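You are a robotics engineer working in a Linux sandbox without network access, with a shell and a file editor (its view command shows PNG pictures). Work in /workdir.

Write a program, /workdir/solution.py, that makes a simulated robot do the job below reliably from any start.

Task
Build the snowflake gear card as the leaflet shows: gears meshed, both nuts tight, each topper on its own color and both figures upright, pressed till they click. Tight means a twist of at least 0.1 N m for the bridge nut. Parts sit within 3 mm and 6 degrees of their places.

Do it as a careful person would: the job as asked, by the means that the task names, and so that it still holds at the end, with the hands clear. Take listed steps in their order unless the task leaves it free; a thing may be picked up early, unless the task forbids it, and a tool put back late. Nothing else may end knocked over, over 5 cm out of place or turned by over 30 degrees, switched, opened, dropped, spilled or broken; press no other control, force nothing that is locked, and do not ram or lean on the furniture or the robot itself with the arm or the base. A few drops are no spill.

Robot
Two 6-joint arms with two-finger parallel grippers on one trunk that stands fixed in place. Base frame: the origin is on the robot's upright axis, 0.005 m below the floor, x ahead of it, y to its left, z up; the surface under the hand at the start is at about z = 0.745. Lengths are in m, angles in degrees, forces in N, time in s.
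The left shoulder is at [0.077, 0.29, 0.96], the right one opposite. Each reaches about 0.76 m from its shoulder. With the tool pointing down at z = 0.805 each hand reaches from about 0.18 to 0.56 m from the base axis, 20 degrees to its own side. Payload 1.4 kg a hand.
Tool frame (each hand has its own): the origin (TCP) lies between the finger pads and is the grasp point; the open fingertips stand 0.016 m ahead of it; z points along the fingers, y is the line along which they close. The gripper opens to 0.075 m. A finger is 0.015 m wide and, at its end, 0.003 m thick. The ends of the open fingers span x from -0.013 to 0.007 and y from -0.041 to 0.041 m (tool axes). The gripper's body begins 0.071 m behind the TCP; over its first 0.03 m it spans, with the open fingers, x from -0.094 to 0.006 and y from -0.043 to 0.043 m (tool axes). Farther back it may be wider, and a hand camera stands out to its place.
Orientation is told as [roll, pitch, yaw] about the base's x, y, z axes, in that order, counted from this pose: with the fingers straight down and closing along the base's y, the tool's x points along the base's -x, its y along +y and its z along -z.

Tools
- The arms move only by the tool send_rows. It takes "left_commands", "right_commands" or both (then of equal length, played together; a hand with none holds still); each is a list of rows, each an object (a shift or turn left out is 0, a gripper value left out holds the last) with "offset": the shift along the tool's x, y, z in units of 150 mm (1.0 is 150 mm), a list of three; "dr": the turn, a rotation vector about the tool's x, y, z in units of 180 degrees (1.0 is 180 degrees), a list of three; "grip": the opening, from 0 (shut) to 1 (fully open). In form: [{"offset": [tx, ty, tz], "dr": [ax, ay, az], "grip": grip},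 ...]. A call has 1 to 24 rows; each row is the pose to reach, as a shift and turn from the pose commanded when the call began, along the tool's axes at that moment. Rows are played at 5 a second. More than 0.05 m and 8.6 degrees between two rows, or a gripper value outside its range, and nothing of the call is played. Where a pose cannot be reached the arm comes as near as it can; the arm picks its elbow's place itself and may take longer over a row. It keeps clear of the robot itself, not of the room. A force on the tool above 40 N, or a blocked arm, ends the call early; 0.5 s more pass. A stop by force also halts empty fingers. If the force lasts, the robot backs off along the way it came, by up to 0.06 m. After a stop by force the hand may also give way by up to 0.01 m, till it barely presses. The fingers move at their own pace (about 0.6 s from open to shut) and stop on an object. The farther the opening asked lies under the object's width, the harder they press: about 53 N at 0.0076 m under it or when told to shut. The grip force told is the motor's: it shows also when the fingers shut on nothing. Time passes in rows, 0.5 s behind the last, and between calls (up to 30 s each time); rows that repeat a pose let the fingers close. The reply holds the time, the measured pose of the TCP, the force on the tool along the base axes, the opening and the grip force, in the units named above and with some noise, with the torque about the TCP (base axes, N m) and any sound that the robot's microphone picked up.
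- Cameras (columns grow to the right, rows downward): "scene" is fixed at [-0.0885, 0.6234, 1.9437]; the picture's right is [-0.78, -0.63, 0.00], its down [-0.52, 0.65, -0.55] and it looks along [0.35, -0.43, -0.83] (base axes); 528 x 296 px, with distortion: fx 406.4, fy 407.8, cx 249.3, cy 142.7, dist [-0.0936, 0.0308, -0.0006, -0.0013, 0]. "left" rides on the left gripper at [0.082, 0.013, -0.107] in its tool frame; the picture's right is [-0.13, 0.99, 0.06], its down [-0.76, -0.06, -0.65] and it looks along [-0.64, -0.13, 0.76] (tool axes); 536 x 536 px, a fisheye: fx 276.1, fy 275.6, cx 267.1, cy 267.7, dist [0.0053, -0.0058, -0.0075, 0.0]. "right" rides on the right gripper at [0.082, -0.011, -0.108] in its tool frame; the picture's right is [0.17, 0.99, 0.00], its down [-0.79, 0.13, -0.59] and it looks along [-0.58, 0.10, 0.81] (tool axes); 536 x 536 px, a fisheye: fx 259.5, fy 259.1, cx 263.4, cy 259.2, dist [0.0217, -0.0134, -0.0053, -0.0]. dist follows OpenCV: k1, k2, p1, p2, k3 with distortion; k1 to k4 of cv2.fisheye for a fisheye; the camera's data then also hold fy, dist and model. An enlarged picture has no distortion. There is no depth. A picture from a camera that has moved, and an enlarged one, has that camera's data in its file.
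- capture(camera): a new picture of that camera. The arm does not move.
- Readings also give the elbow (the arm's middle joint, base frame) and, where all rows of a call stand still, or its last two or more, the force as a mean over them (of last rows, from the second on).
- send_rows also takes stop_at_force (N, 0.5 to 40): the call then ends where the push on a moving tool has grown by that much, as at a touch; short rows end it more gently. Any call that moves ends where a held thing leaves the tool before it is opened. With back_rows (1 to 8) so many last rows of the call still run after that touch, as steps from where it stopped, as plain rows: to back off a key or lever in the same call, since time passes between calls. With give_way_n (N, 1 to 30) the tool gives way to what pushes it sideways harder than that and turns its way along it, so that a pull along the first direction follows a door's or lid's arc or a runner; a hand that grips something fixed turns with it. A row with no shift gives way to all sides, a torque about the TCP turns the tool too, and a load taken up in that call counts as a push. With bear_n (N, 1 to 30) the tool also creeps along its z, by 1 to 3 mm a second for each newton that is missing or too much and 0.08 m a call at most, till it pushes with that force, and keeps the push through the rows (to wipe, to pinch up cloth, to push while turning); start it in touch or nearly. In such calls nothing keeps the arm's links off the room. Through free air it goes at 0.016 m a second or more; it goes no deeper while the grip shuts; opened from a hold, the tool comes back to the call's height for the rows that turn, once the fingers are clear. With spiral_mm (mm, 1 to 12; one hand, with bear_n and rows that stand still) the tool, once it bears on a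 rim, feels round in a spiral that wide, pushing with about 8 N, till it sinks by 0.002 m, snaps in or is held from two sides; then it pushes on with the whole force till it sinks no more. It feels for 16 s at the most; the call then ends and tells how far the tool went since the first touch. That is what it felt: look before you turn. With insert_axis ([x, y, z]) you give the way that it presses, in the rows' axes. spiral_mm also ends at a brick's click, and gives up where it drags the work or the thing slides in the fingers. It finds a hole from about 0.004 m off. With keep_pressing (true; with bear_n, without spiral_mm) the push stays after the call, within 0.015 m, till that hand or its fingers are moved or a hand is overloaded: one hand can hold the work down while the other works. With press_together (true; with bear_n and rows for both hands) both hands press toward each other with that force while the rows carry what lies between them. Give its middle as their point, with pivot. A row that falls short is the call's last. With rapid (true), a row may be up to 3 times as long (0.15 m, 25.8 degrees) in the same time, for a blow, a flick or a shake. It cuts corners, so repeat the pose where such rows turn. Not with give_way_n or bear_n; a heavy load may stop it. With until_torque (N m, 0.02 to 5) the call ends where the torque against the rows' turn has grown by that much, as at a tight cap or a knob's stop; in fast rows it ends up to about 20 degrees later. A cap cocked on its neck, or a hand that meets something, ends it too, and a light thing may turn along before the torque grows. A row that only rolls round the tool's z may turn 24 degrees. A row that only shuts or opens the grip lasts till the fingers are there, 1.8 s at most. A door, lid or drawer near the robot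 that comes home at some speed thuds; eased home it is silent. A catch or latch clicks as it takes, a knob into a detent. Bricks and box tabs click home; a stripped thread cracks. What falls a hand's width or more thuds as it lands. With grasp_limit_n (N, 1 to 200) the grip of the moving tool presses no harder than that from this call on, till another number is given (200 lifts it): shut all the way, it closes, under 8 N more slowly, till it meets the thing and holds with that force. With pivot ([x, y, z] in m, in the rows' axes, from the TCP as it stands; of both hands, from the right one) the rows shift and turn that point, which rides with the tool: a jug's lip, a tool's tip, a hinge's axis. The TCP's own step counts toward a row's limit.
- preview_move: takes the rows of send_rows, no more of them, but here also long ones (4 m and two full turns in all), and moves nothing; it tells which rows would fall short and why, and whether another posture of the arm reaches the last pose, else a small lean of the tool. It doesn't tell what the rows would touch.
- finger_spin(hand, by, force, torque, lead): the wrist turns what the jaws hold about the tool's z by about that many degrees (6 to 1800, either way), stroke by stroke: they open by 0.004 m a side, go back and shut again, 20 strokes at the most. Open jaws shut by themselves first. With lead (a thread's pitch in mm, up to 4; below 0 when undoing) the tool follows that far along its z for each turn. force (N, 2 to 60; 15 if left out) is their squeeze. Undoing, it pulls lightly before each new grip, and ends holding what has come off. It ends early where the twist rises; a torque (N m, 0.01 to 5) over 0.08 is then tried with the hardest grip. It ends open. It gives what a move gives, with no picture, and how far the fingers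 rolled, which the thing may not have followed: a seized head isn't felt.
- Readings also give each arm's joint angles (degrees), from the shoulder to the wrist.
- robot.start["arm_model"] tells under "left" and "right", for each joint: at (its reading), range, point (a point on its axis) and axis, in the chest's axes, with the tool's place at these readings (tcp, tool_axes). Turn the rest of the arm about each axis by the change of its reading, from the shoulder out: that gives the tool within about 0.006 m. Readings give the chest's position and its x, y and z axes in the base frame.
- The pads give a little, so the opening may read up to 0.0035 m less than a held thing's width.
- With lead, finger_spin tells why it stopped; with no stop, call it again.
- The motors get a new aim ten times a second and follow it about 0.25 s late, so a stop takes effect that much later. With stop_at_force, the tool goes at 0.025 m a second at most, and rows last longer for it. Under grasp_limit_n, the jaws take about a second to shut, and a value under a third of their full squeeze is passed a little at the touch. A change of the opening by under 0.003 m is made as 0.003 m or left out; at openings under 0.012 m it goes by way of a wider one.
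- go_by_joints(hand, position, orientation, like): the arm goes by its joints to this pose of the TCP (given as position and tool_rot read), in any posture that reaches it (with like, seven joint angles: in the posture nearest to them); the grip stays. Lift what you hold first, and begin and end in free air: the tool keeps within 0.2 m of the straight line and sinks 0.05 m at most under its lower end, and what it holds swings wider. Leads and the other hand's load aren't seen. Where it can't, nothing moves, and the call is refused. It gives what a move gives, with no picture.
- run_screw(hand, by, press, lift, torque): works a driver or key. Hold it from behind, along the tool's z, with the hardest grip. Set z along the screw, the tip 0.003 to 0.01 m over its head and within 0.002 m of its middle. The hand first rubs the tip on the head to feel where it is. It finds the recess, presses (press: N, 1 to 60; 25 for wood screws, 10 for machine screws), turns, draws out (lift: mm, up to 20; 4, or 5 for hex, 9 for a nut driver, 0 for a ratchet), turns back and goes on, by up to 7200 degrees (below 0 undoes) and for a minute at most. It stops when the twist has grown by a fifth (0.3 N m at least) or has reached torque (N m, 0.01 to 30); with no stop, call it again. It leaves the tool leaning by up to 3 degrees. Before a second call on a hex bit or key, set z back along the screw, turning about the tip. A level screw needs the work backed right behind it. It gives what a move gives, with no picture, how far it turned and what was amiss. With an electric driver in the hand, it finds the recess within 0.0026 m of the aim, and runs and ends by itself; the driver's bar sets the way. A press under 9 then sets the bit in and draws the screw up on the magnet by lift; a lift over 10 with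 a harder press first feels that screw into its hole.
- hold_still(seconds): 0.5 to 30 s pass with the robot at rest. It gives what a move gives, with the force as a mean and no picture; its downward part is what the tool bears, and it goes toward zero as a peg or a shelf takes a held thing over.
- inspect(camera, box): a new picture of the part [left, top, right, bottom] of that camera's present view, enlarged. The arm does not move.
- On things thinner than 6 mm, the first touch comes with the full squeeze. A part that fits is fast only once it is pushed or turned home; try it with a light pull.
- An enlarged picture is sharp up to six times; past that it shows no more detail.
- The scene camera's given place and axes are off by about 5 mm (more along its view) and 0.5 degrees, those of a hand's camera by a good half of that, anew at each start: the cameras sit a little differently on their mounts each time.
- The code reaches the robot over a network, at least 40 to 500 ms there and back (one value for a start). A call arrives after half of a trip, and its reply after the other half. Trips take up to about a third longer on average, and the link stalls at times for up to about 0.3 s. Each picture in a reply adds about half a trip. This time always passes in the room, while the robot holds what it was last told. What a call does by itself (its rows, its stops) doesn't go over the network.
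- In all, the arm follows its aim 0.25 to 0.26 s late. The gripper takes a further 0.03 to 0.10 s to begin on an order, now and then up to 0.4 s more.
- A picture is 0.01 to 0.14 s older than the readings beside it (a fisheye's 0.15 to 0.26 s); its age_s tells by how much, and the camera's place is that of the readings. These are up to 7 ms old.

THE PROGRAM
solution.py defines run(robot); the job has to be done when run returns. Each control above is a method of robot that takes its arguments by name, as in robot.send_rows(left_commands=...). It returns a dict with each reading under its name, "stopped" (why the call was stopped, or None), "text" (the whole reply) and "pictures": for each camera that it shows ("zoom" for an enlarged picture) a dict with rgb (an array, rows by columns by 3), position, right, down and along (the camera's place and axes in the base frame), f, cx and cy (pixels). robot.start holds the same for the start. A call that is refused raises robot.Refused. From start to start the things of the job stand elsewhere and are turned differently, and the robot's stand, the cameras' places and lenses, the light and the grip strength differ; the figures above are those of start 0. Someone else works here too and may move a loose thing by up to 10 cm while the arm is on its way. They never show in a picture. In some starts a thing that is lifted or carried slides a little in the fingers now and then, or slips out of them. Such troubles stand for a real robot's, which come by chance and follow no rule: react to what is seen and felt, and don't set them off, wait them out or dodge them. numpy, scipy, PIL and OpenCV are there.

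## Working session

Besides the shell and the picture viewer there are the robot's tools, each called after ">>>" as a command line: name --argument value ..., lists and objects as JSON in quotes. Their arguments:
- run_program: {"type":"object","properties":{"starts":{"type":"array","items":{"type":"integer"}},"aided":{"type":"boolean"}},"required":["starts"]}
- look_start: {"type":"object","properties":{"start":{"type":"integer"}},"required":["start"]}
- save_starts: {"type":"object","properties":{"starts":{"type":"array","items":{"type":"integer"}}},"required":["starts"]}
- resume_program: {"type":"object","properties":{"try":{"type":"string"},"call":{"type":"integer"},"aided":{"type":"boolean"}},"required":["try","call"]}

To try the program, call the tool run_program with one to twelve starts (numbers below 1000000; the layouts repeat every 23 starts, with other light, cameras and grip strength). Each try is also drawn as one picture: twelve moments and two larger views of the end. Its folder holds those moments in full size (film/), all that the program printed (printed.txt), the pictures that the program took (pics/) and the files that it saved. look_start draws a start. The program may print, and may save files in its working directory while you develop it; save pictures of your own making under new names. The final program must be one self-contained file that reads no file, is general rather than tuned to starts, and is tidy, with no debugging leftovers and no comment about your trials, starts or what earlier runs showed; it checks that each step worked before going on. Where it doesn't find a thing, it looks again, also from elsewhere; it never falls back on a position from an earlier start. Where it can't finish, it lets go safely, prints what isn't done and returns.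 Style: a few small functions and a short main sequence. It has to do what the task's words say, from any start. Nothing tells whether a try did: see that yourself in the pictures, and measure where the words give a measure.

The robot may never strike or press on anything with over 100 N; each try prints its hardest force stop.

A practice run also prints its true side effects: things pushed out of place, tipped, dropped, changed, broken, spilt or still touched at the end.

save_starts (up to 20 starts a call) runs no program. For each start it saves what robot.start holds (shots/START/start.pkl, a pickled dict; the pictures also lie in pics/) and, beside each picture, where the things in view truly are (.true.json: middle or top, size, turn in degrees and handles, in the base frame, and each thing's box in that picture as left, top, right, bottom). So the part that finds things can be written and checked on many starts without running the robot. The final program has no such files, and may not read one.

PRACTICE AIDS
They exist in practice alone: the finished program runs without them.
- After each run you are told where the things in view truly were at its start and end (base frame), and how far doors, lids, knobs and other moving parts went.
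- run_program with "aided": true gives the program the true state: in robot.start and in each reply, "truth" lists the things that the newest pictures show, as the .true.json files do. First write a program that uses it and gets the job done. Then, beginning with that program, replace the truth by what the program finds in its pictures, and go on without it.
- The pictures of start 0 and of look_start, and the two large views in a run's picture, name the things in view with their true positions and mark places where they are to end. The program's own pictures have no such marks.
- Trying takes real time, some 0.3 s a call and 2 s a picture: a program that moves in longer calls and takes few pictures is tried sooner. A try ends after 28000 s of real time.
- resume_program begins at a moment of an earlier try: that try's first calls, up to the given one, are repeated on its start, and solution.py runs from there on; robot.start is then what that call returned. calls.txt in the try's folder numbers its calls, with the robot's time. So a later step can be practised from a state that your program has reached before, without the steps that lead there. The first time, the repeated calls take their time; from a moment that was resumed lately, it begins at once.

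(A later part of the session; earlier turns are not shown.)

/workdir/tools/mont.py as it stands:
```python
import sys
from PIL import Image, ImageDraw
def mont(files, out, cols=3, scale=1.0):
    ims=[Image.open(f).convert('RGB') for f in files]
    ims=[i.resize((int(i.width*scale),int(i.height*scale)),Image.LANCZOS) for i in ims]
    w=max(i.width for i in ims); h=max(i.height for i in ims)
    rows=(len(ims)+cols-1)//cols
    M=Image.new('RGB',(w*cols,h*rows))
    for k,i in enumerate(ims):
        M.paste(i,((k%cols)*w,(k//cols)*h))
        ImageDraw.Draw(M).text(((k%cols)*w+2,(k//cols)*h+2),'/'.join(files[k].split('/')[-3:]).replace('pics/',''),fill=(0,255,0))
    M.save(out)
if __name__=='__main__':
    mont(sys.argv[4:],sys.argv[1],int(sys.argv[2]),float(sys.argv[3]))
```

```bash
cd /workdir; python3 tools/mont.py /tmp/m.png 2 1.5 shots/[0-7]/pics/000_scene.png; python3 - <<'EOF'
import json,pickle
for s in range(8):
    d=pickle.load(open(f'shots/{s}/start.pkl','rb'))
    print('start',s,d['left_position'],d['right_position'],d['left_tool_rot'],d['right_tool_rot'],d['pictures']['scene']['position'],d['pictures']['scene']['along'],d['pictures']['scene']['f'])
    seen={}
    for c in ['scene','left','right']:
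        for t in json.load(open(f'shots/{s}/pics/000_{c}.true.json'))['things']:
            seen[(t['name'],tuple(t['centre']))]=t
    print('; '.join(f"{t['name'].replace('snowflake ','')} {t['centre'][0]},{t['centre'][1]},{t['foot_top_z'][0]} s{t['size'][0]}"+(f" tilt{t['tilt']} yaw{t['yaw']}" if t['tilt'] or 'strip' in t['name'] else '') for k,t in sorted(seen.items())))
EOF
```

```text
start 0 [0.3108, 0.1171, 0.9655] [0.2564, -0.4723, 0.9681] [-0.5, 0.2, -0.2] [-1.0, 0.3, -0.1] [-0.0885  0.6234  1.9437] [ 0.3455 -0.4306 -0.8338] 406.4
blue gear 0.593,0.381,0.751 s0.054; blue topper 0.535,-0.215,0.751 s0.029; bridge nut 0.416,-0.253,0.751 s0.025; green gear 0.304,0.402,0.751 s0.051; green topper 0.6,0.055,0.751 s0.029; pink gear 0.535,0.237,0.751 s0.04; pink topper 0.588,-0.033,0.751 s0.029; red gear 0.393,0.148,0.751 s0.035; red topper 0.424,-0.196,0.751 s0.029; steel spacer 0.416,0.417,0.745 s0.017; steel spacer 0.462,-0.218,0.751 s0.017; teal gear 0.435,0.361,0.751 s0.046; teal topper 0.601,-0.239,0.751 s0.029; white bridge strip 0.342,-0.079,0.751 s0.296 tilt3 yaw-84.0; yellow gear 0.456,0.251,0.751 s0.038; yellow topper 0.362,0.095,0.751 s0.029
start 1 [0.2712, 0.0388, 0.958] [0.3337, -0.2096, 0.9566] [-0.1, -0.5, -0.2] [0.5, 0.1, -0.1] [ 0.2402 -0.8739  1.0493] [ 0.2316  0.9473 -0.2212] 406.4
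blue gear 0.514,0.27,0.743 s0.049; blue topper 0.524,-0.281,0.743 s0.026; bridge nut 0.323,0.023,0.743 s0.023; green gear 0.579,0.308,0.743 s0.046; green topper 0.57,-0.128,0.743 s0.026; pink gear 0.58,0.258,0.743 s0.036; pink topper 0.463,-0.308,0.743 s0.026; red gear 0.262,0.05,0.743 s0.031; red topper 0.486,-0.2,0.743 s0.026; steel spacer 0.349,0.264,0.743 s0.015; steel spacer 0.351,-0.206,0.743 s0.015; teal gear 0.434,0.311,0.743 s0.041; teal topper 0.586,-0.214,0.743 s0.026; white bridge strip 0.259,-0.193,0.737 s0.266 tilt16 yaw92.0; yellow gear 0.309,0.191,0.743 s0.034; yellow topper 0.572,-0.28,0.743 s0.026
start 2 [0.3132, 0.1116, 0.9677] [0.2375, -0.4909, 1.0082] [-0.2, 0.2, -0.4] [-0.8, 0.2, -0.1] [0.2749 0.2548 1.7939] [ 0.1868 -0.3046 -0.934 ] 275.4
blue gear 0.516,0.213,0.754 s0.048; blue topper 0.699,-0.308,0.748 s0.025; bridge nut 0.561,-0.336,0.754 s0.022; green gear 0.508,0.347,0.747 s0.045 tilt10 yaw-106.0; green topper 0.635,0.021,0.754 s0.025; pink gear 0.601,0.3,0.754 s0.035; pink topper 0.371,-0.366,0.754 s0.025; red gear 0.451,0.15,0.754 s0.03; red topper 0.556,-0.185,0.754 s0.025; steel spacer 0.367,0.053,0.754 s0.015; steel spacer 0.534,-0.296,0.754 s0.015; teal gear 0.315,0.268,0.754 s0.04; teal topper 0.637,-0.297,0.754 s0.025; white bridge strip 0.4,-0.203,0.754 s0.259 tilt3 yaw-89.0; yellow gear 0.417,0.29,0.754 s0.033; yellow topper 0.647,-0.249,0.754 s0.025
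start 3 [0.3071, 0.1268, 0.9972] [0.3534, -0.1731, 0.9596] [-0.4, 0.2, -0.4] [0.4, 0.2, 0.2] [ 0.2224 -0.7681  1.3898] [ 0.2467  0.7438 -0.6212] 386.7
blue gear 0.591,0.303,0.746 s0.054; blue topper 0.368,-0.246,0.746 s0.028; bridge nut 0.473,-0.319,0.746 s0.025; green gear 0.496,0.302,0.746 s0.051; green topper 0.681,-0.095,0.746 s0.028; pink gear 0.624,0.189,0.746 s0.04; pink topper 0.607,-0.297,0.746 s0.028; red gear 0.441,0.217,0.746 s0.034; red topper 0.451,-0.039,0.746 s0.028; steel spacer 0.337,0.309,0.746 s0.017; steel spacer 0.428,-0.272,0.746 s0.017; teal gear 0.406,0.319,0.746 s0.045; teal topper 0.724,-0.289,0.74 s0.028; white bridge strip 0.389,-0.011,0.755 s0.293 tilt0 yaw98.0; yellow gear 0.324,0.017,0.74 s0.038 tilt14 yaw-87.0; yellow topper 0.579,-0.219,0.746 s0.028
start 4 [0.297, 0.1513, 0.9867] [0.2613, -0.4644, 1.0147] [-0.8, 0.0, -0.1] [-0.9, -0.2, -0.2] [0.1742 0.1629 1.8356] [ 0.3105 -0.1098 -0.9442] 295.0
blue gear 0.566,0.219,0.747 s0.053; blue topper 0.587,-0.304,0.747 s0.028; bridge nut 0.471,-0.186,0.747 s0.025; green gear 0.368,0.354,0.74 s0.05 tilt8 yaw-163.0; green topper 0.378,-0.28,0.747 s0.028; pink gear 0.724,0.319,0.741 s0.039; pink topper 0.595,-0.222,0.747 s0.028; red gear 0.311,0.322,0.747 s0.034; red topper 0.451,-0.274,0.747 s0.028; steel spacer 0.371,-0.367,0.741 s0.016; steel spacer 0.446,0.247,0.747 s0.016; teal gear 0.438,0.342,0.741 s0.044 tilt13 yaw175.0; teal topper 0.536,-0.314,0.747 s0.028; white bridge strip 0.343,-0.003,0.757 s0.287 tilt0 yaw71.0; yellow gear 0.486,0.318,0.747 s0.037; yellow topper 0.684,-0.226,0.741 s0.028
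start 5 [0.2669, 0.0666, 1.0063] [0.3069, -0.1319, 0.954] [-0.3, -0.8, -0.2] [0.5, 0.0, 0.1] [ 0.0206 -0.7948  1.1925] [ 0.5162  0.761  -0.393 ] 390.5
blue gear 0.531,0.197,0.74 s0.05; blue topper 0.548,-0.228,0.74 s0.026; bridge nut 0.293,-0.202,0.74 s0.023; green gear 0.332,0.338,0.74 s0.047; green topper 0.544,-0.187,0.74 s0.026; pink gear 0.596,0.04,0.74 s0.037; pink topper 0.406,-0.357,0.74 s0.026; red gear 0.467,0.252,0.74 s0.032; red topper 0.35,-0.327,0.74 s0.026; steel spacer 0.303,-0.137,0.74 s0.016; steel spacer 0.383,0.049,0.74 s0.016; teal gear 0.333,0.215,0.74 s0.042; teal topper 0.711,-0.287,0.734 s0.026; white bridge strip 0.334,-0.109,0.74 s0.273 tilt4 yaw-88.0; yellow gear 0.57,0.355,0.732 s0.035 tilt13 yaw130.0; yellow topper 0.641,-0.349,0.734 s0.026
start 6 [0.3174, 0.0983, 0.9659] [0.2408, -0.488, 0.9635] [-0.4, 0.2, -0.3] [-1.0, 0.1, -0.3] [0.1739 0.204  1.7689] [ 0.2196 -0.2392 -0.9458] 354.0
blue gear 0.587,0.323,0.751 s0.055; blue topper 0.369,-0.269,0.751 s0.029; bridge nut 0.344,-0.197,0.744 s0.026 tilt10 yaw-166.0; green gear 0.325,0.248,0.751 s0.052; green topper 0.635,0.109,0.751 s0.029; pink gear 0.629,0.209,0.751 s0.041; pink topper 0.641,-0.228,0.751 s0.029; red gear 0.349,-0.061,0.751 s0.035; red topper 0.338,-0.119,0.745 s0.029; steel spacer 0.332,0.316,0.751 s0.017; steel spacer 0.54,-0.342,0.744 s0.017 tilt32 yaw99.0; teal gear 0.495,0.336,0.751 s0.047; teal topper 0.65,-0.128,0.751 s0.029; white bridge strip 0.398,0.009,0.761 s0.302 tilt0 yaw-79.0; yellow gear 0.394,0.265,0.751 s0.039; yellow topper 0.61,-0.192,0.751 s0.029
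start 7 [0.3467, 0.1899, 0.9649] [0.3181, -0.101, 0.9649] [0.4, -0.2, -0.4] [0.1, -0.2, 0.3] [0.2727 0.6634 1.5831] [ 0.2438 -0.5635 -0.7893] 280.8
blue gear 0.703,0.369,0.745 s0.052; blue topper 0.528,-0.276,0.751 s0.027; bridge nut 0.396,0.097,0.751 s0.024; green gear 0.436,0.25,0.751 s0.049; green topper 0.592,-0.085,0.751 s0.027; pink gear 0.514,0.278,0.751 s0.039; pink topper 0.58,-0.173,0.751 s0.027; red gear 0.616,0.434,0.744 s0.033 tilt11 yaw149.0; red topper 0.384,0.047,0.751 s0.027; steel spacer 0.287,0.417,0.745 s0.016; steel spacer 0.302,-0.166,0.751 s0.016; teal gear 0.484,0.383,0.751 s0.044; teal topper 0.605,0.033,0.751 s0.027; white bridge strip 0.402,-0.228,0.75 s0.284 tilt3 yaw-3.0; yellow gear 0.311,0.091,0.751 s0.036; yellow topper 0.343,-0.114,0.751 s0.027
```

View /tmp/m.png

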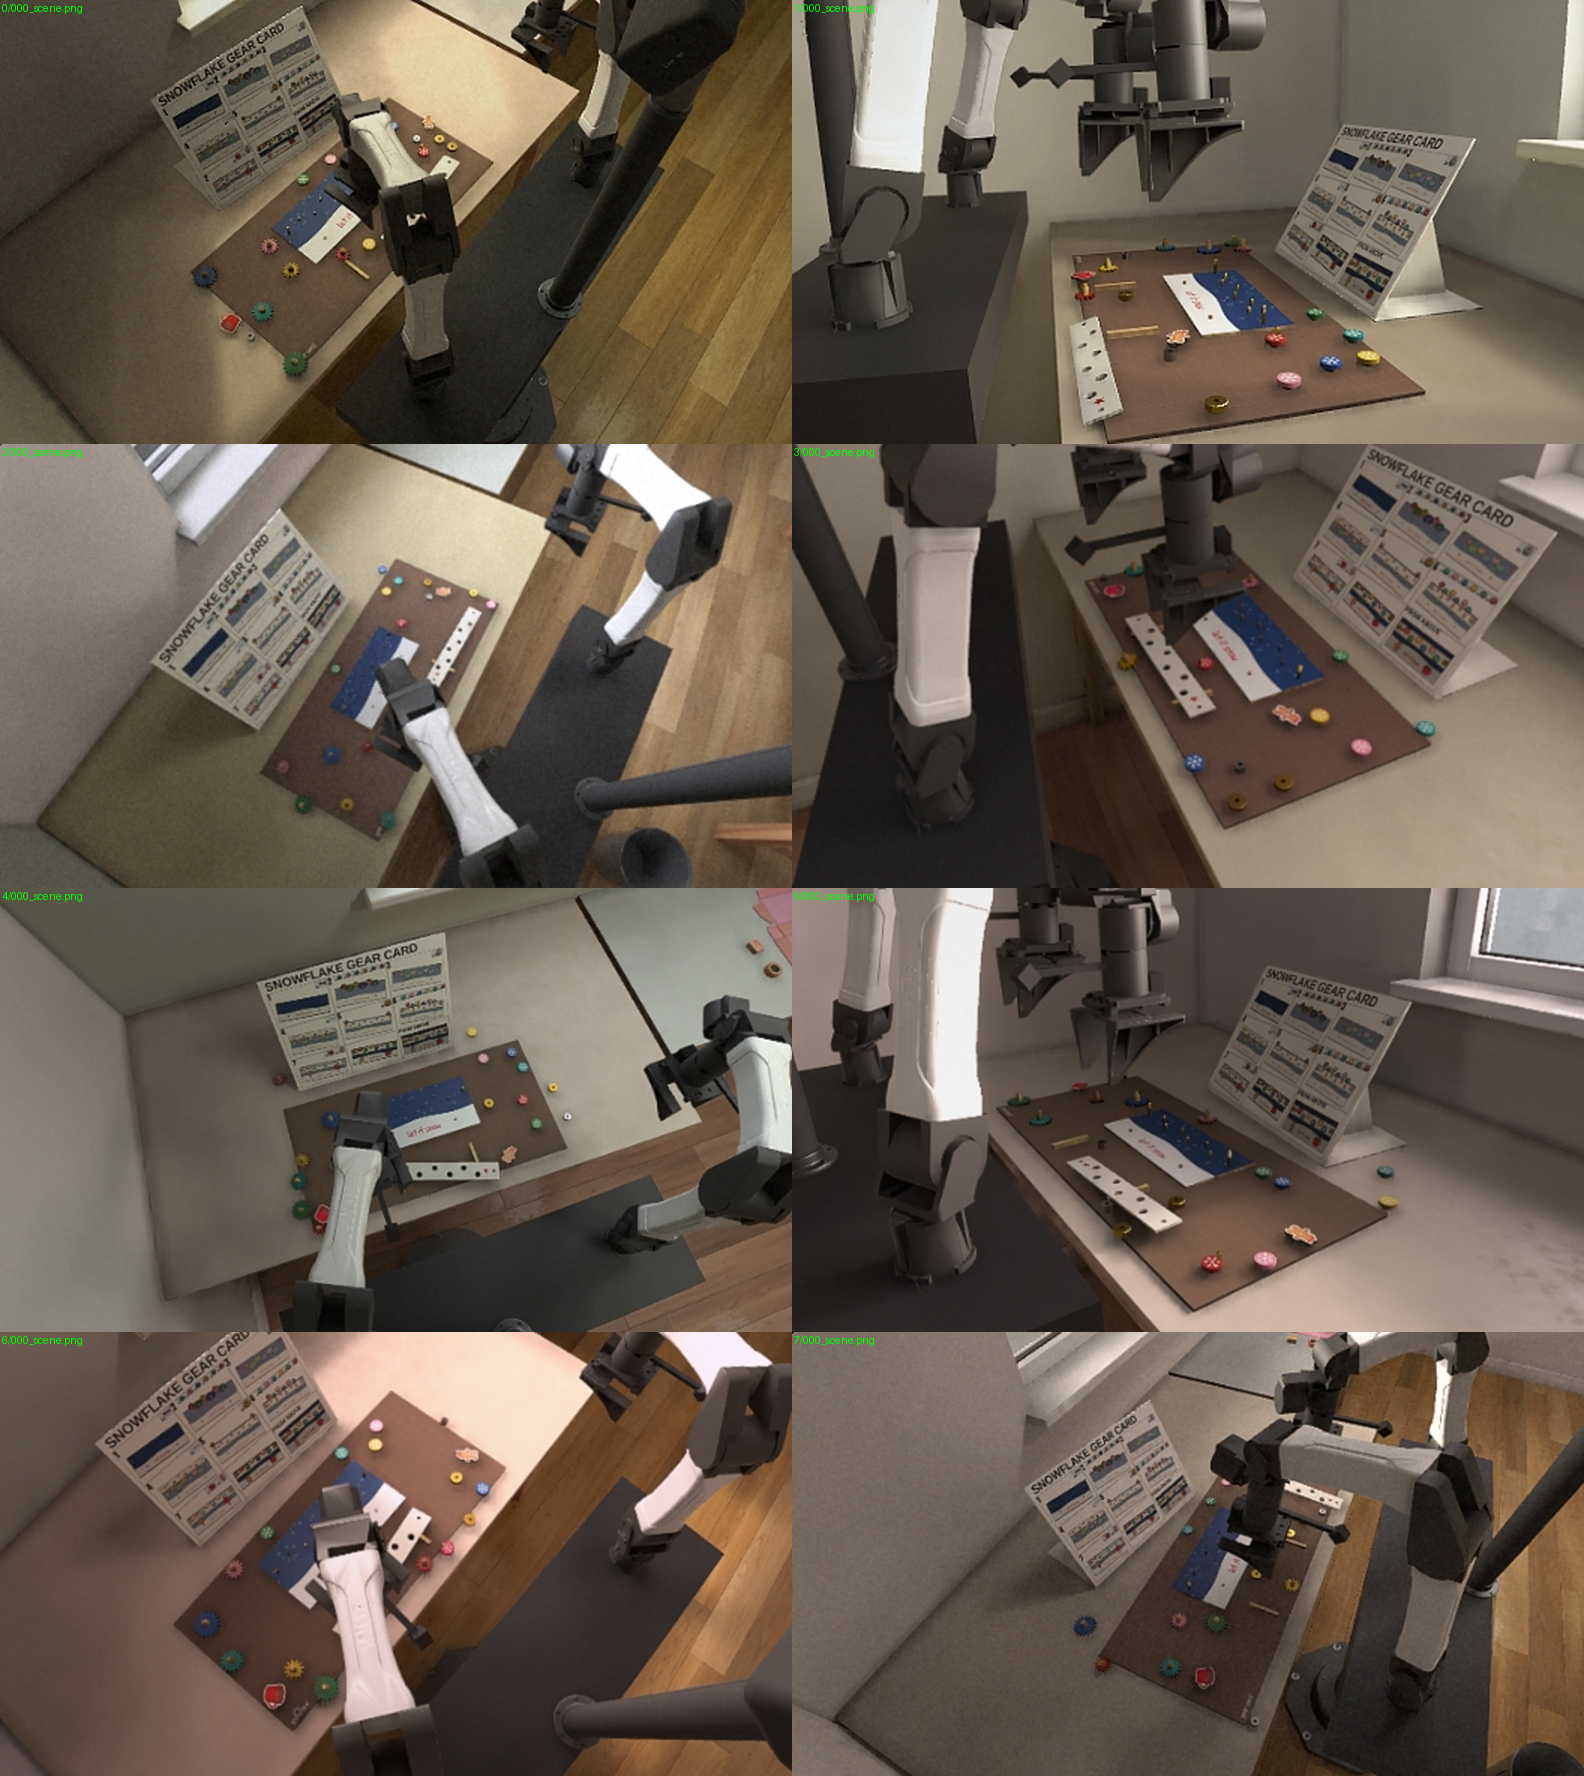

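```bash
cd /workdir; cat > solution.py <<'EOF'
import numpy as np, time, os
from scipy.spatial.transform import Rotation as Rot
R0=np.diag([-1.,1,-1])
def pose(r,h):
    return np.array(r[h+'_position']), Rot.from_euler('xyz',r[h+'_tool_rot'],degrees=True).as_matrix()@R0
def run(robot):
    cmd={h:pose(robot.start,h) for h in ('left','right')}
    def go(h,p,rpy=(0,0,0),n=None,hold=0,grip=None,show=False,**kw):
        R=Rot.from_euler('xyz',rpy,degrees=True).as_matrix()@R0
        p0,Rc=cmd[h]
        d=Rc.T@(np.array(p)-p0); w=Rot.from_matrix(Rc.T@R).as_rotvec()
        n=n or int(max(np.linalg.norm(d)/0.03,np.degrees(np.linalg.norm(w))/8))+1
        rows=[dict(offset=list(d/0.15*min(1,(i+1)/n)),dr=list(w/np.pi*min(1,(i+1)/n))) for i in range(n+hold)]
        if grip is not None:
            for x in rows: x['grip']=grip
        t=time.time()
        r=robot.send_rows(**{h+'_commands':rows},**kw)
        cmd[h]=(np.array(p),R)
        if show: print(r['text'],list(r.keys()),type(r['pictures']),list(r['pictures'].keys()))
        print('%.2f'%(time.time()-t),r['time_s'],h,np.round(p,4),np.round((np.array(r[h+'_position'])-p)*1000,1),r[h+'_tool_rot'],r[h+'_wrist_force'],r[h+'_joint angles'],r['stopped'])
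        return r
    print([m for m in dir(robot) if not m.startswith('_')])
    print(robot.preview_move(left_commands=[dict(offset=[0,0,0])]))
    print(robot.preview_move(left_commands=[dict(offset=[-4,0,0])]))
    go('left',[0.42,0.1,0.9],show=True)
    go('left',[0.47,0.05,0.85])
    t=time.time(); r=robot.capture(camera='left'); print(time.time()-t, r['text'],list(r.keys()))
    print(robot.hold_still(seconds=1))
    p=np.array([0.47,0.05,0.85])
    for ax in range(3):
        for s in [1]*6+[-1]*12+[1]*6:
            p[ax]+=0.001*s
            go('left',p.copy())
    go('left',[0.47,0.05,0.80],grip=0.15,hold=3)
    t=time.time(); r=robot.capture(camera='left'); print(time.time()-t)
    t=time.time(); r=robot.inspect(camera='left',box=[200,150,400,350]); print(time.time()-t, list(r.keys()))
EOF
```

```text
(no output)
```

>>> run_program --starts '[0]'

```text
start 0: the program ran to its end; ended at 61 s after 81 calls; force stops 0; side effects: none; picture: runs/004_start0/film.png
truly, at the start (base frame, m): red gear middle [0.393, 0.148, 0.764], turned 86.0 degrees; green gear middle [0.304, 0.402, 0.764], turned 102.0 degrees; yellow gear middle [0.456, 0.251, 0.764], turned 113.0 degrees; blue gear middle [0.593, 0.381, 0.764], turned 57.0 degrees; pink gear middle [0.535, 0.237, 0.764], turned 17.0 degrees; teal gear middle [0.435, 0.361, 0.764], turned -36.0 degrees; steel spacer middle [0.416, 0.417, 0.751], turned -76.0 degrees; steel spacer middle [0.462, -0.218, 0.757], turned -163.0 degrees; white bridge strip middle [0.342, -0.079, 0.761], turned -84.0 degrees; red snowflake topper middle [0.424, -0.196, 0.763], turned -26.0 degrees; green snowflake topper middle [0.6, 0.055, 0.757], turned -173.0 degrees; yellow snowflake topper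 middle [0.362, 0.095, 0.757], turned -108.0 degrees; blue snowflake topper middle [0.535, -0.215, 0.757], turned 169.0 degrees; pink snowflake topper middle [0.588, -0.033, 0.757], turned 84.0 degrees; teal snowflake topper middle [0.601, -0.239, 0.757], turned -85.0 degrees; bridge nut middle [0.416, -0.253, 0.757], turned -5.0 degrees
truly, at the end (base frame, m): red gear middle [0.393, 0.148, 0.764], turned 86.0 degrees; green gear middle [0.304, 0.402, 0.764], turned 102.0 degrees; yellow gear middle [0.456, 0.251, 0.764], turned 113.0 degrees; blue gear middle [0.593, 0.381, 0.764], turned 57.0 degrees; pink gear middle [0.535, 0.237, 0.764], turned 17.0 degrees; teal gear middle [0.435, 0.361, 0.764], turned -36.0 degrees; steel spacer middle [0.416, 0.417, 0.751], turned -76.0 degrees; steel spacer middle [0.462, -0.218, 0.757], turned -163.0 degrees; white bridge strip middle [0.342, -0.079, 0.761], turned -84.0 degrees; red snowflake topper middle [0.424, -0.196, 0.763], turned -26.0 degrees; green snowflake topper middle [0.6, 0.055, 0.757], turned -173.0 degrees; yellow snowflake topper middle [0.362, 0.095, 0.757], turned -108.0 degrees; blue snowflake topper middle [0.535, -0.215, 0.757], turned 169.0 degrees; pink snowflake topper middle [0.588, -0.033, 0.757], turned 84.0 degrees; teal snowflake topper middle [0.601, -0.239, 0.757], turned -85.0 degrees; bridge nut middle [0.416, -0.253, 0.757], turned -5.0 degrees
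3 left [0.47  0.05  0.854] [-3.   0.2 -2.8] [-0.2, 0.1, 0.0] [5.3, -2.9, 1.5] [28.9, 68.4, 0.0, 27.5, 84.1, 89.8, 29.0] None
0.40 48.2 left [0.47  0.05  0.853] [-3.4  0.5 -3.8] [-0.1, 0.3, 0.1] [-3.4, 2.5, -0.5] [28.9, 68.5, 0.0, 27.9, 83.8, 89.8, 28.9] None
0.54 48.9 left [0.47  0.05  0.852] [-4.4  1.3 -6.3] [0.1, 0.6, 0.1] [6.3, -3.7, -1.1] [28.9, 68.3, 0.0, 29.1, 83.1, 89.8, 28.9] None
0.38 49.7 left [0.47  0.05  0.851] [-4.7  1.7 -7. ] [0.1, 0.7, 0.1] [6.4, -3.0, 0.1] [28.9, 68.3, 0.0, 29.5, 82.9, 89.8, 28.9] None
0.38 50.4 left [0.47 0.05 0.85] [-5.5  2.1 -8.9] [0.2, 0.9, 0.0] [7.3, -4.3, -0.4] [28.9, 67.9, 0.0, 31.0, 82.0, 89.8, 28.9] None
0.38 51.2 left [0.47  0.05  0.849] [-5.5  2.1 -8. ] [0.2, 0.9, 0.0] [7.5, -3.2, -0.7] [28.9, 67.9, 0.0, 31.0, 82.0, 89.8, 28.9] None
0.38 51.9 left [0.47  0.05  0.848] [-5.3  1.8 -7.5] [0.2, 0.8, 0.0] [6.4, -4.6, -0.2] [28.9, 67.9, 0.0, 31.1, 81.8, 89.8, 28.9] None
0.38 52.7 left [0.47  0.05  0.847] [-5.   2.2 -7.3] [0.2, 0.8, 0.0] [11.7, -7.1, 0.6] [28.8, 67.9, 0.0, 31.4, 81.5, 89.8, 28.9] None
0.40 53.4 left [0.47  0.05  0.846] [-5.4  1.9 -6.5] [0.2, 0.9, 0.0] [5.9, -3.5, -0.8] [28.9, 67.9, 0.0, 31.4, 81.6, 89.8, 28.9] None
0.58 54.2 left [0.47  0.05  0.845] [-5.3  1.1 -7. ] [0.2, 0.8, -0.1] [-0.3, 0.1, -0.3] [29.0, 67.9, 0.0, 31.7, 81.2, 89.8, 28.9] None
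0.39 54.9 left [0.47  0.05  0.844] [-4.9  1.5 -5.8] [0.1, 0.8, 0.0] [3.1, -3.0, -0.4] [28.9, 67.9, 0.0, 31.7, 81.2, 89.8, 28.9] None
0.38 55.7 left [0.47  0.05  0.845] [-4.8  1.2 -6.5] [0.1, 0.7, 0.0] [10.2, -6.2, -0.2] [28.9, 67.9, 0.0, 31.7, 81.1, 89.8, 28.9] None
0.38 56.5 left [0.47  0.05  0.846] [-5.2  1.6 -7.7] [0.2, 0.8, 0.0] [-1.4, 0.8, -1.2] [28.9, 67.9, 0.0, 31.6, 81.3, 89.8, 28.9] None
0.38 57.2 left [0.47  0.05  0.847] [-4.8  1.8 -7.5] [0.1, 0.7, 0.0] [-2.2, 0.6, -2.0] [28.9, 67.9, 0.0, 31.3, 81.5, 89.8, 28.9] None
0.37 58.0 left [0.47  0.05  0.848] [-4.5  1.  -6.4] [0.0, 0.5, 0.0] [-6.1, 2.9, -1.5] [28.9, 67.9, 0.0, 30.8, 81.8, 89.8, 28.9] None
0.37 58.7 left [0.47  0.05  0.849] [-4.3  1.  -7.3] [0.0, 0.5, 0.0] [-2.3, 0.7, -1.8] [28.9, 67.9, 0.0, 30.8, 81.7, 89.8, 28.9] None
0.59 59.5 left [0.47 0.05 0.85] [-1.9 -0.2 -0.5] [-0.4, -0.2, 0.1] [-5.4, 3.3, -1.3] [28.9, 67.9, 0.0, 28.9, 82.8, 89.8, 28.9] None
0.74 61.0 left [0.47 0.05 0.8 ] [-7.1  0.1 -3.8] [0.1, 0.6, -0.4] [7.5, -4.3, 0.0] [29.2, 67.3, 0.0, 42.4, 70.9, 89.8, 28.7] None
0.7115230560302734
0.6449956893920898 ['stopped', 'text', '2.33 times; it has an f, cx and cy of its own', 'pictures']
```

```bash
cd /workdir; head -90 runs/004_start0/printed.txt | cut -c1-600; ls runs/004_start0/pics; python3 tools/mont.py /tmp/m.png 3 1.2 $(ls runs/004_start0/pics/*.png | tail -3)
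```

```text
['Refused', 'start']
{'stopped': None, 'text': 'every row is in reach', 'every row is in reach': '', 'pictures': {}}
{'stopped': None, 'text': 'left hand would fall short: row 1 (row 1: joint 4 at its end (1 is at the shoulder); short by 0.486 m and 0.0 degrees; no clear posture reaches the last pose from here)', 'left hand would fall short': 'row 1 (row 1: joint 4 at its end (1 is at the shoulder); short by 0.486 m and 0.0 degrees; no clear posture reaches the last pose from here)', 'pictures': {}}
time_s: 1.7
left_position: [0.4161, 0.0989, 0.9026]
left_tool_rot: [-0.3, 0.0, 0.0]
left_wrist_force: [-8.9, 3.2, -2.4]
left_torque: [-0.06, -0.01, 0.03]
left_gripper_width: 0.075
left_grip_force: 0.0
left_joint angles: [26.6, 41.7, 0.0, 65.3, 72.9, 89.7, 26.5]
left_elbow: [0.2351, 0.212, 1.1569]
right_position: [0.2564, -0.4723, 0.9681]
right_tool_rot: [-1.0, 0.2, -0.1]
right_wrist_force: [0.1, 0.1, 0.0]
right_torque: [-0.04, 0.0, 0.01]
right_gripper_width: 0.075
right_grip_force: 0.0
right_joint angles: [-35.1, 4.9, 0.0, 102.2, 72.5, 91.0, -35.0]
right_elbow: [0.095, -0.324, 1.223]
left joints allow a turn about the tool's z of: [150.0, -90.0]
chest position: [0.0001, -0.0, 0.96]
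chest axes: [[1.0, 0.0, 0.0], [0.0, 1.0, 0.0], [0.0, 0.0, 1.0]] ['stopped', 'text', 'time_s', 'left_position', 'left_tool_rot', 'left_wrist_force', 'left_torque', 'left_gripper_width', 'left_grip_force', 'left_joint angles', 'left_elbow', 'right_position', 'right_tool_rot', 'right_wrist_force', 'right_torque', 'right_gripper_width', 'right_grip_force', 'right_joint angles', 'right_elbow', "left joints allow a turn about the tool's z of", 'chest position', 'chest axes', 'pictures'] <class 'dict'> []
0.87 1.7 left [0.42 0.1  0.9 ] [-3.9 -1.1  2.6] [-0.3, 0.0, 0.0] [-8.9, 3.2, -2.4] [26.6, 41.7, 0.0, 65.3, 72.9, 89.7, 26.5] None
0.64 2.8 left [0.47 0.05 0.85] [0.3 1.6 6.7] [-0.6, -0.7, -0.1] [-6.8, 4.8, -0.1] [28.6, 68.2, 0.0, 26.5, 84.4, 89.8, 28.5] None
0.9011573791503906 taken ['stopped', 'text', 'taken', 'pictures']
{'stopped': None, 'text': 'time_s: 4.4\nleft_position: [0.4705, 0.0515, 0.8567]\nleft_tool_rot: [-0.6, -0.7, -0.1]\nleft_wrist_force: [-3.7, 2.4, 0.7]\nleft_mean force: [-4.04, 2.96, -0.2]\nleft_torque: [-0.07, -0.02, -0.04]\nleft_gripper_width: 0.075\nleft_grip_force: 0.2\nleft_joint angles: [28.6, 68.2, 0.0, 26.5, 84.3, 89.8, 28.5]\nleft_elbow: [0.2931, 0.1729, 1.058]\nright_position: [0.2564, -0.4723, 0.9681]\nright_tool_rot: [-1.0, 0.2, -0.1]\nright_wrist_force: [-1.1, 1.1, -0.5]\nright_mean force: [0.11, -0.19, -0.05]\nright_torque: [0.0, 0.0, -0.02]\nright_gripper_width: 0.075\nright_gri
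0.39 5.2 left [0.471 0.05  0.85 ] [0.6 1.9 4.8] [-0.3, -0.3, 0.1] [-7.1, 4.4, -0.7] [28.5, 70.9, 0.0, 21.6, 87.1, 89.8, 28.6] None
0.55 6.0 left [0.472 0.05  0.85 ] [1.  0.5 4.6] [-0.5, -0.5, 0.1] [1.3, -0.1, 0.4] [28.6, 72.5, 0.0, 18.4, 88.4, 89.8, 28.7] None
0.35 6.8 left [0.473 0.05  0.85 ] [0.2 0.7 3.6] [-0.5, -0.5, 0.1] [-3.7, 2.5, 1.0] [28.6, 72.7, 0.0, 18.2, 88.4, 89.8, 28.6] None
0.41 7.6 left [0.474 0.05  0.85 ] [0.  0.5 4.5] [-0.6, -0.7, 0.1] [3.5, -1.1, 0.8] [28.5, 72.8, 0.0, 17.9, 88.4, 89.8, 28.6] None
0.37 8.4 left [0.475 0.05  0.85 ] [-1.3  0.9  3.7] [-0.5, -0.5, 0.1] [-3.9, 1.1, 0.6] [28.5, 72.9, 0.0, 17.9, 88.5, 89.8, 28.6] None
0.37 9.2 left [0.476 0.05  0.85 ] [-2.2  0.8  3.8] [-0.5, -0.6, 0.1] [-1.0, 1.8, -0.2] [28.5, 72.8, 0.0, 17.9, 88.5, 89.8, 28.6] None
0.37 9.9 left [0.475 0.05  0.85 ] [-3.7  2.1 -2.5] [0.0, 0.3, 0.1] [3.5, -1.6, -0.8] [28.5, 72.7, 0.0, 19.9, 87.7, 89.8, 28.6] None
0.47 10.8 left [0.474 0.05  0.85 ] [-4.5  2.2 -7.5] [0.2, 0.8, 0.0] [8.6, -4.2, -0.9] [28.6, 71.8, 0.0, 22.9, 86.1, 89.8, 28.6] None
0.50 11.6 left [0.473 0.05  0.85 ] [-4.8  2.8 -7.8] [0.3, 0.9, 0.0] [6.6, -2.6, -0.4] [28.6, 70.7, 0.0, 25.2, 85.0, 89.8, 28.6] None
0.37 12.3 left [0.472 0.05  0.85 ] [-4.5  3.2 -7.5] [0.2, 0.9, 0.0] [6.0, -2.9, 0.3] [28.6, 70.1, 0.0, 26.4, 84.5, 89.8, 28.6] None
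0.38 13.1 left [0.471 0.05  0.85 ] [-4.7  3.1 -7.7] [0.2, 0.9, -0.1] [7.2, -2.9, -0.3] [28.7, 69.1, 0.0, 28.4, 83.4, 89.8, 28.5] None
0.37 13.9 left [0.47 0.05 0.85] [-3.8  3.2 -7.7] [0.2, 0.9, -0.1] [5.6, -3.8, 0.4] [28.7, 69.1, 0.0, 28.4, 83.4, 89.8, 28.5] None
0.45 14.7 left [0.469 0.05  0.85 ] [-4.3  3.4 -8.2] [0.3, 1.0, -0.1] [-6.5, 4.6, -1.3] [28.7, 68.3, 0.0, 30.0, 82.7, 89.8, 28.7] None
0.39 15.5 left [0.468 0.05  0.85 ] [-2.7  2.9 -7.7] [0.1, 0.7, -0.1] [7.4, -4.1, -0.6] [28.8, 68.1, 0.0, 30.3, 82.3, 89.8, 28.6] None
0.38 16.2 left [0.467 0.05  0.85 ] [-3.8  3.3 -7. ] [0.2, 0.8, -0.1] [9.2, -3.8, 0.5] [28.8, 66.8, 0.0, 32.7, 81.3, 89.8, 28.7] None
0.55 17.0 left [0.466 0.05  0.85 ] [-3.9  3.5 -7. ] [0.2, 0.9, -0.1] [7.7, -3.0, -0.4] [28.9, 66.1, 0.0, 34.2, 80.6, 89.7, 28.7] None
0.39 17.7 left [0.465 0.05  0.85 ] [-3.3  3.3 -7.2] [0.2, 0.9, -0.1] [8.3, -4.0, 0.2] [28.9, 65.9, 0.0, 34.6, 80.4, 89.7, 28.8] None
0.36 18.5 left [0.464 0.05  0.85 ] [-3.9  3.7 -7.6] [0.2, 0.9, -0.1] [7.7, -3.7, 0.9] [28.9, 65.2, 0.0, 36.0, 79.7, 89.7, 28.8] None
0.35 19.2 left [0.465 0.05  0.85 ] [-5.   3.8 -7.9] [0.2, 0.9, -0.1] [8.0, -4.2, -0.4] [28.9, 65.1, 0.0, 36.2, 79.6, 89.7, 28.8] None
0.35 20.0 left [0.466 0.05  0.85 ] [-5.8  4.  -7.5] [0.2, 0.9, -0.1] [-2.0, 2.2, -1.4] [28.9, 65.2, 0.0, 36.1, 79.7, 89.7, 28.8] None
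0.43 20.8 left [0.467 0.05  0.85 ] [-4.7  3.  -4.6] [-0.1, 0.4, 0.0] [-10.9, 7.5, -1.2] [28.9, 65.2, 0.0, 35.3, 79.9, 89.7, 28.9] None
0.37 21.6 left [0.468 0.05  0.85 ] [-2.5  1.6  2. ] [-0.5, -0.4, 0.0] [-6.0, 3.2, -1.2] [28.8, 65.2, 0.0, 33.6, 80.6, 89.8, 28.9] None
0.53 22.4 left [0.469 0.05  0.85 ] [-2.2  1.5  4.1] [-0.6, -0.6, 0.1] [-7.0, 4.0, -1.4] [28.8, 65.4, 0.0, 32.8, 81.0, 89.8, 28.9] None
0.38 23.2 left [0.47 0.05 0.85] [-2.3  1.2  4.1] [-0.6, -0.7, 0.1] [-7.1, 4.5, -1.6] [28.8, 66.1, 0.0, 31.3, 81.7, 89.8, 28.9] None
0.38 24.0 left [0.47  0.051 0.85 ] [-1.9  0.2  3.8] [-0.7, -0.7, 0.1] [1.5, -1.9, 1.3] [28.7, 66.1, 0.0, 31.4, 81.6, 89.8, 28.9] None
0.37 24.7 left [0.47  0.052 0.85 ] [-1.6  0.1  4.1] [-0.6, -0.6, 0.2] [-0.3, -0.7, 0.3] [28.6, 66.1, 0.0, 31.4, 81.7, 89.8, 28.9] None
0.39 25.5 left [0.47  0.053 0.85 ] [-1.5 -0.4  3.7] [-0.6, -0.6, 0.3] [4.5, -2.4, 1.9] [28.6, 66.1, 0.0, 31.5, 81.6, 89.8, 28.8] None
0.37 26.2 left [0.47  0.054 0.85 ] [-3.9 -0.  -1.4] [-0.2, 0.1, 0.2] [5.7, -3.1, 0.7] [28.6, 66.1, 0.0, 32.7, 81.2, 89.8, 28.8] None
0.36 26.9 left [0.47  0.055 0.85 ] [-5.6 -0.3 -4.2] [0.0, 0.5, 0.2] [6.5, -3.0, 0.4] [28.6, 66.1, 0.0, 33.5, 80.9, 89.7, 28.8] None
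0.60 27.7 left [0.47  0.056 0.85 ] [-5.8 -0.9 -6.2] [0.1, 0.7, 0.2] [7.0, -4.1, 0.8] [28.6, 66.1, 0.0, 33.9, 80.6, 89.7, 28.8] None
0.37 28.5 left [0.47  0.055 0.85 ] [-6.9 -0.7 -5.9] [0.1, 0.7, 0.2] [-9.1, 4.9, -2.5] [28.7, 66.1, 0.0, 33.7, 80.8, 89.8, 28.8] None
0.37 29.2 left [0.47  0.054 0.85 ] [-5.9  1.  -5.3] [0.1, 0.6, 0.2] [-2.8, 1.4, -2.2] [28.6, 66.1, 0.0, 33.6, 80.8, 89.8, 28.8] None
1.63 29.9 left [0.47  0.053 0.85 ] [-5.   1.8 -3.7] [0.0, 0.4, 0.3] [-12.2, 6.6, -1.6] [28.5, 66.1, 0.0, 33.2, 81.0, 89.8, 28.8] None
0.37 30.7 left [0.47  0.052 0.85 ] [-3.9  1.1 -1. ] [-0.3, 0.0, 0.2] [-5.1, 2.1, -0.4] [28.6, 66.1, 0.0, 32.5, 81.2, 89.8, 28.8] None
0.37 31.4 left [0.47  0.051 0.85 ] [-2.4 -0.3  2.4] [-0.6, -0.6, 0.1] [4.0, -3.0, 0.0] [28.8, 66.1, 0.0, 31.7, 81.4, 89.8, 28.9] None
0.37 32.2 left [0.47 0.05 0.85] [-2.7  1.   2.2] [-0.5, -0.5, 0.1] [-6.2, 3.9, -1.4] [28.8, 66.2, 0.0, 31.6, 81.5, 89.8, 28.9] None
0.54 33.0 left [0.47  0.049 0.85 ] [-1.5  2.   3.2] [-0.6, -0.6, 0.2] [-12.1, 6.9, -1.1] [28.8, 66.7, 0.0, 30.3, 82.2, 89.8, 28.9] None
0.37 33.7 left [0.47  0.048 0.85 ] [-1.1  2.5  3.8] [-0.6, -0.7, 0.2] [-6.6, 3.6, 0.0] [28.8, 67.0, 0.0, 29.6, 82.5, 89.8, 28.9] None
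0.33 34.5 left [0.47  0.047 0.85 ] [-0.5  2.2  3.8] [-0.6, -0.7, 0.1] [-6.9, 4.1, -1.6] [28.9, 68.0, 0.0, 27.6, 83.5, 89.8, 29.0] None
0.34 35.2 left [0.47  0.046 0.85 ] [-0.4  3.2  3.8] [-0.6, -0.7, 0.1] [-6.6, 4.5, 0.5] [28.9, 68.0, 0.0, 27.6, 83.5, 89.8, 29.0] None
0.36 36.0 left [0.47  0.045 0.85 ] [0.1 3.  4. ] [-0.6, -0.6, 0.1] [-10.4, 6.1, -0.3] [29.0, 69.3, 0.0, 24.9, 84.9, 89.8, 29.1] None
0.34 36.7 left [0.47  0.044 0.85 ] [0.4 4.  4.2] [-0.6, -0.7, 0.1] [-4.6, 3.0, -0.5] [29.0, 69.3, 0.0, 24.8, 84.9, 89.8, 29.0] None
0.38 37.5 left [0.47  0.045 0.85 ] [0.4 3.  4.2] [-0.6, -0.7, 0.1] [-5.7, 3.4, -0.8] [29.0, 69.3, 0.0, 24.8, 84.9, 89.8, 29.0] None
0.56 38.2 left [0.47  0.046 0.85 ] [0.5 2.  4.3] [-0.6, -0.7, 0.1] [-1.6, 1.3, 1.9] [29.0, 69.3, 0.0, 24.8, 84.9, 89.8, 29.0] None
0.36 39.0 left [0.47  0.047 0.85 ] [-1.9  1.7 -0.8] [-0.3, -0.1, 0.0] [2.4, -1.0, 0.4] [29.0, 69.3, 0.0, 26.1, 84.4, 89.8, 29.0] None
0.37 39.7 left [0.47  0.048 0.85 ] [-4.2  3.8 -6.4] [0.2, 0.8, 0.1] [-1.9, 1.6, -0.5] [28.8, 69.0, 0.0, 28.2, 83.6, 89.8, 28.9] None
0.35 40.5 left [0.47  0.049 0.85 ] [-4.4  1.9 -6.2] [0.1, 0.7, 0.0] [4.8, -3.2, 0.7] [28.9, 69.0, 0.0, 28.2, 83.5, 89.8, 28.9] None
0.36 41.2 left [0.47 0.05 0.85] [-5.3  1.4 -7.2] [0.2, 0.9, 0.0] [7.1, -3.9, 0.5] [28.9, 68.7, 0.0, 29.1, 83.1, 89.8, 28.9] None
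0.34 42.0 left [0.47  0.05  0.851] [-5.   2.  -7.9] [0.2, 0.9, 0.1] [0.2, -1.1, -1.0] [28.8, 68.7, 0.0, 29.1, 83.2, 89.8, 28.9] None
0.36 42.7 left [0.47  0.05  0.852] [-4.7  1.5 -7.2] [0.1, 0.7, 0.1] [6.7, -4.7, -0.1] [28.9, 68.4, 0.0, 29.1, 83.1, 89.8, 28.9] None
0.52 43.5 left [0.47  0.05  0.853] [-4.7  1.5 -8.3] [0.1, 0.7, 0.1] [5.8, -4.3, -0.3] [28.9, 68.4, 0.0, 29.1, 83.1, 89.8, 28.9] None
0.36 44.2 left [0.47  0.05  0.854] [-4.9  1.3 -6.9] [0.1, 0.7, 0.0] [-1.7, 0.6, -1.3] [28.9, 68.5, 0.0, 28.5, 83.7, 89.8, 29.0] None
0.36 45.0 left [0.47  0.05  0.855] [-4.7  0.3 -5.2] [0.0, 0.4, 0.0] [-8.2, 4.6, -1.4] [29.0, 68.5, 0.0, 27.8, 84.1, 89.8, 29.0] None
0.36 45.7 left [0.47  0.05  0.856] [-3.5  0.6 -3.4] [-0.1, 0.2, 0.1] [-4.3, 2.0, -1.4] [28.9, 68.5, 0.0, 27.2, 84.5, 89.8, 29.0] None
0.43 46.6 left [0.47  0.05  0.855] [-3.2 -0.1 -2.5] [-0.2, 0.0, 0.0] [-4.6, 4.0, -0.6] [28.9, 68.5, 0.0, 27.0, 84.4, 89.8, 29.0] None
0.35 47.3 left [0.47  0.05  0.854] [-3.   0.2 -2.8] [-0.2, 0.1, 0.0] [5.3, -2.9, 1.5] [28.9, 68.4, 0.0, 27.5, 84.1, 89.8, 29.0] None
0.40 48.2 left [0.47  0.05  0.853] [-3.4  0.5 -3.8] [-0.1, 0.3, 0.1] [-3.4, 2.5, -0.5] [28.9, 68.5, 0.0, 27.9, 83.8, 89.8, 28.9] None
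0.54 48.9 left [0.47  0.05  0.852] [-4.4  1.3 -6.3] [0.1, 0.6, 0.1] [6.3, -3.7, -1.1] [28.9, 68.3, 0.0, 29.1, 83.1, 89.8, 28.9] None
0.38 49.7 left [0.47  0.05  0.851] [-4.7  1.7 -7. ] [0.1, 0.7, 0.1] [6.4, -3.0, 0.1] [28.9, 68.3, 0.0, 29.5, 82.9, 89.8, 28.9] None
0.38 50.4 left [0.47 0.05 0.85] [-5.5  2.1 -8.9] [0.2, 0.9, 0.0] [7.3, -4.3, -0.4] [28.9, 67.9, 0.0, 31.0, 82.0, 89.8, 28.9] None
0.38 51.2 left [0.47  0.05  0.849] [-5.5  2.1 -8. ] [0.2, 0.9, 0.0] [7.5, -3.2, -0.7] [28.9, 67.9, 0.0, 31.0, 82.0, 89.8, 28.9] None
0.38 51.9 left [0.47  0.05  0.848] [-5.3  1.8 -7.5] [0.2, 0.8, 0.0] [6.4, -4.6, -0.2] [28.9, 67.9, 0.0, 31.1, 81.8, 89.8, 28.9] None
0.38 52.7 left [0.47  0.05  0.847] [-5.   2.2 -7.3] [0.2, 0.8, 0.0] [11.7, -7.1, 0.6] [28.8, 67.9, 0.0, 31.4, 81.5, 89.8, 28.9] None
000_left.json
000_left.png
000_right.json
000_right.png
000_scene.json
000_scene.png
005_left.json
005_left.png
091_left.json
091_left.png
092_zoom.json
092_zoom.png
```

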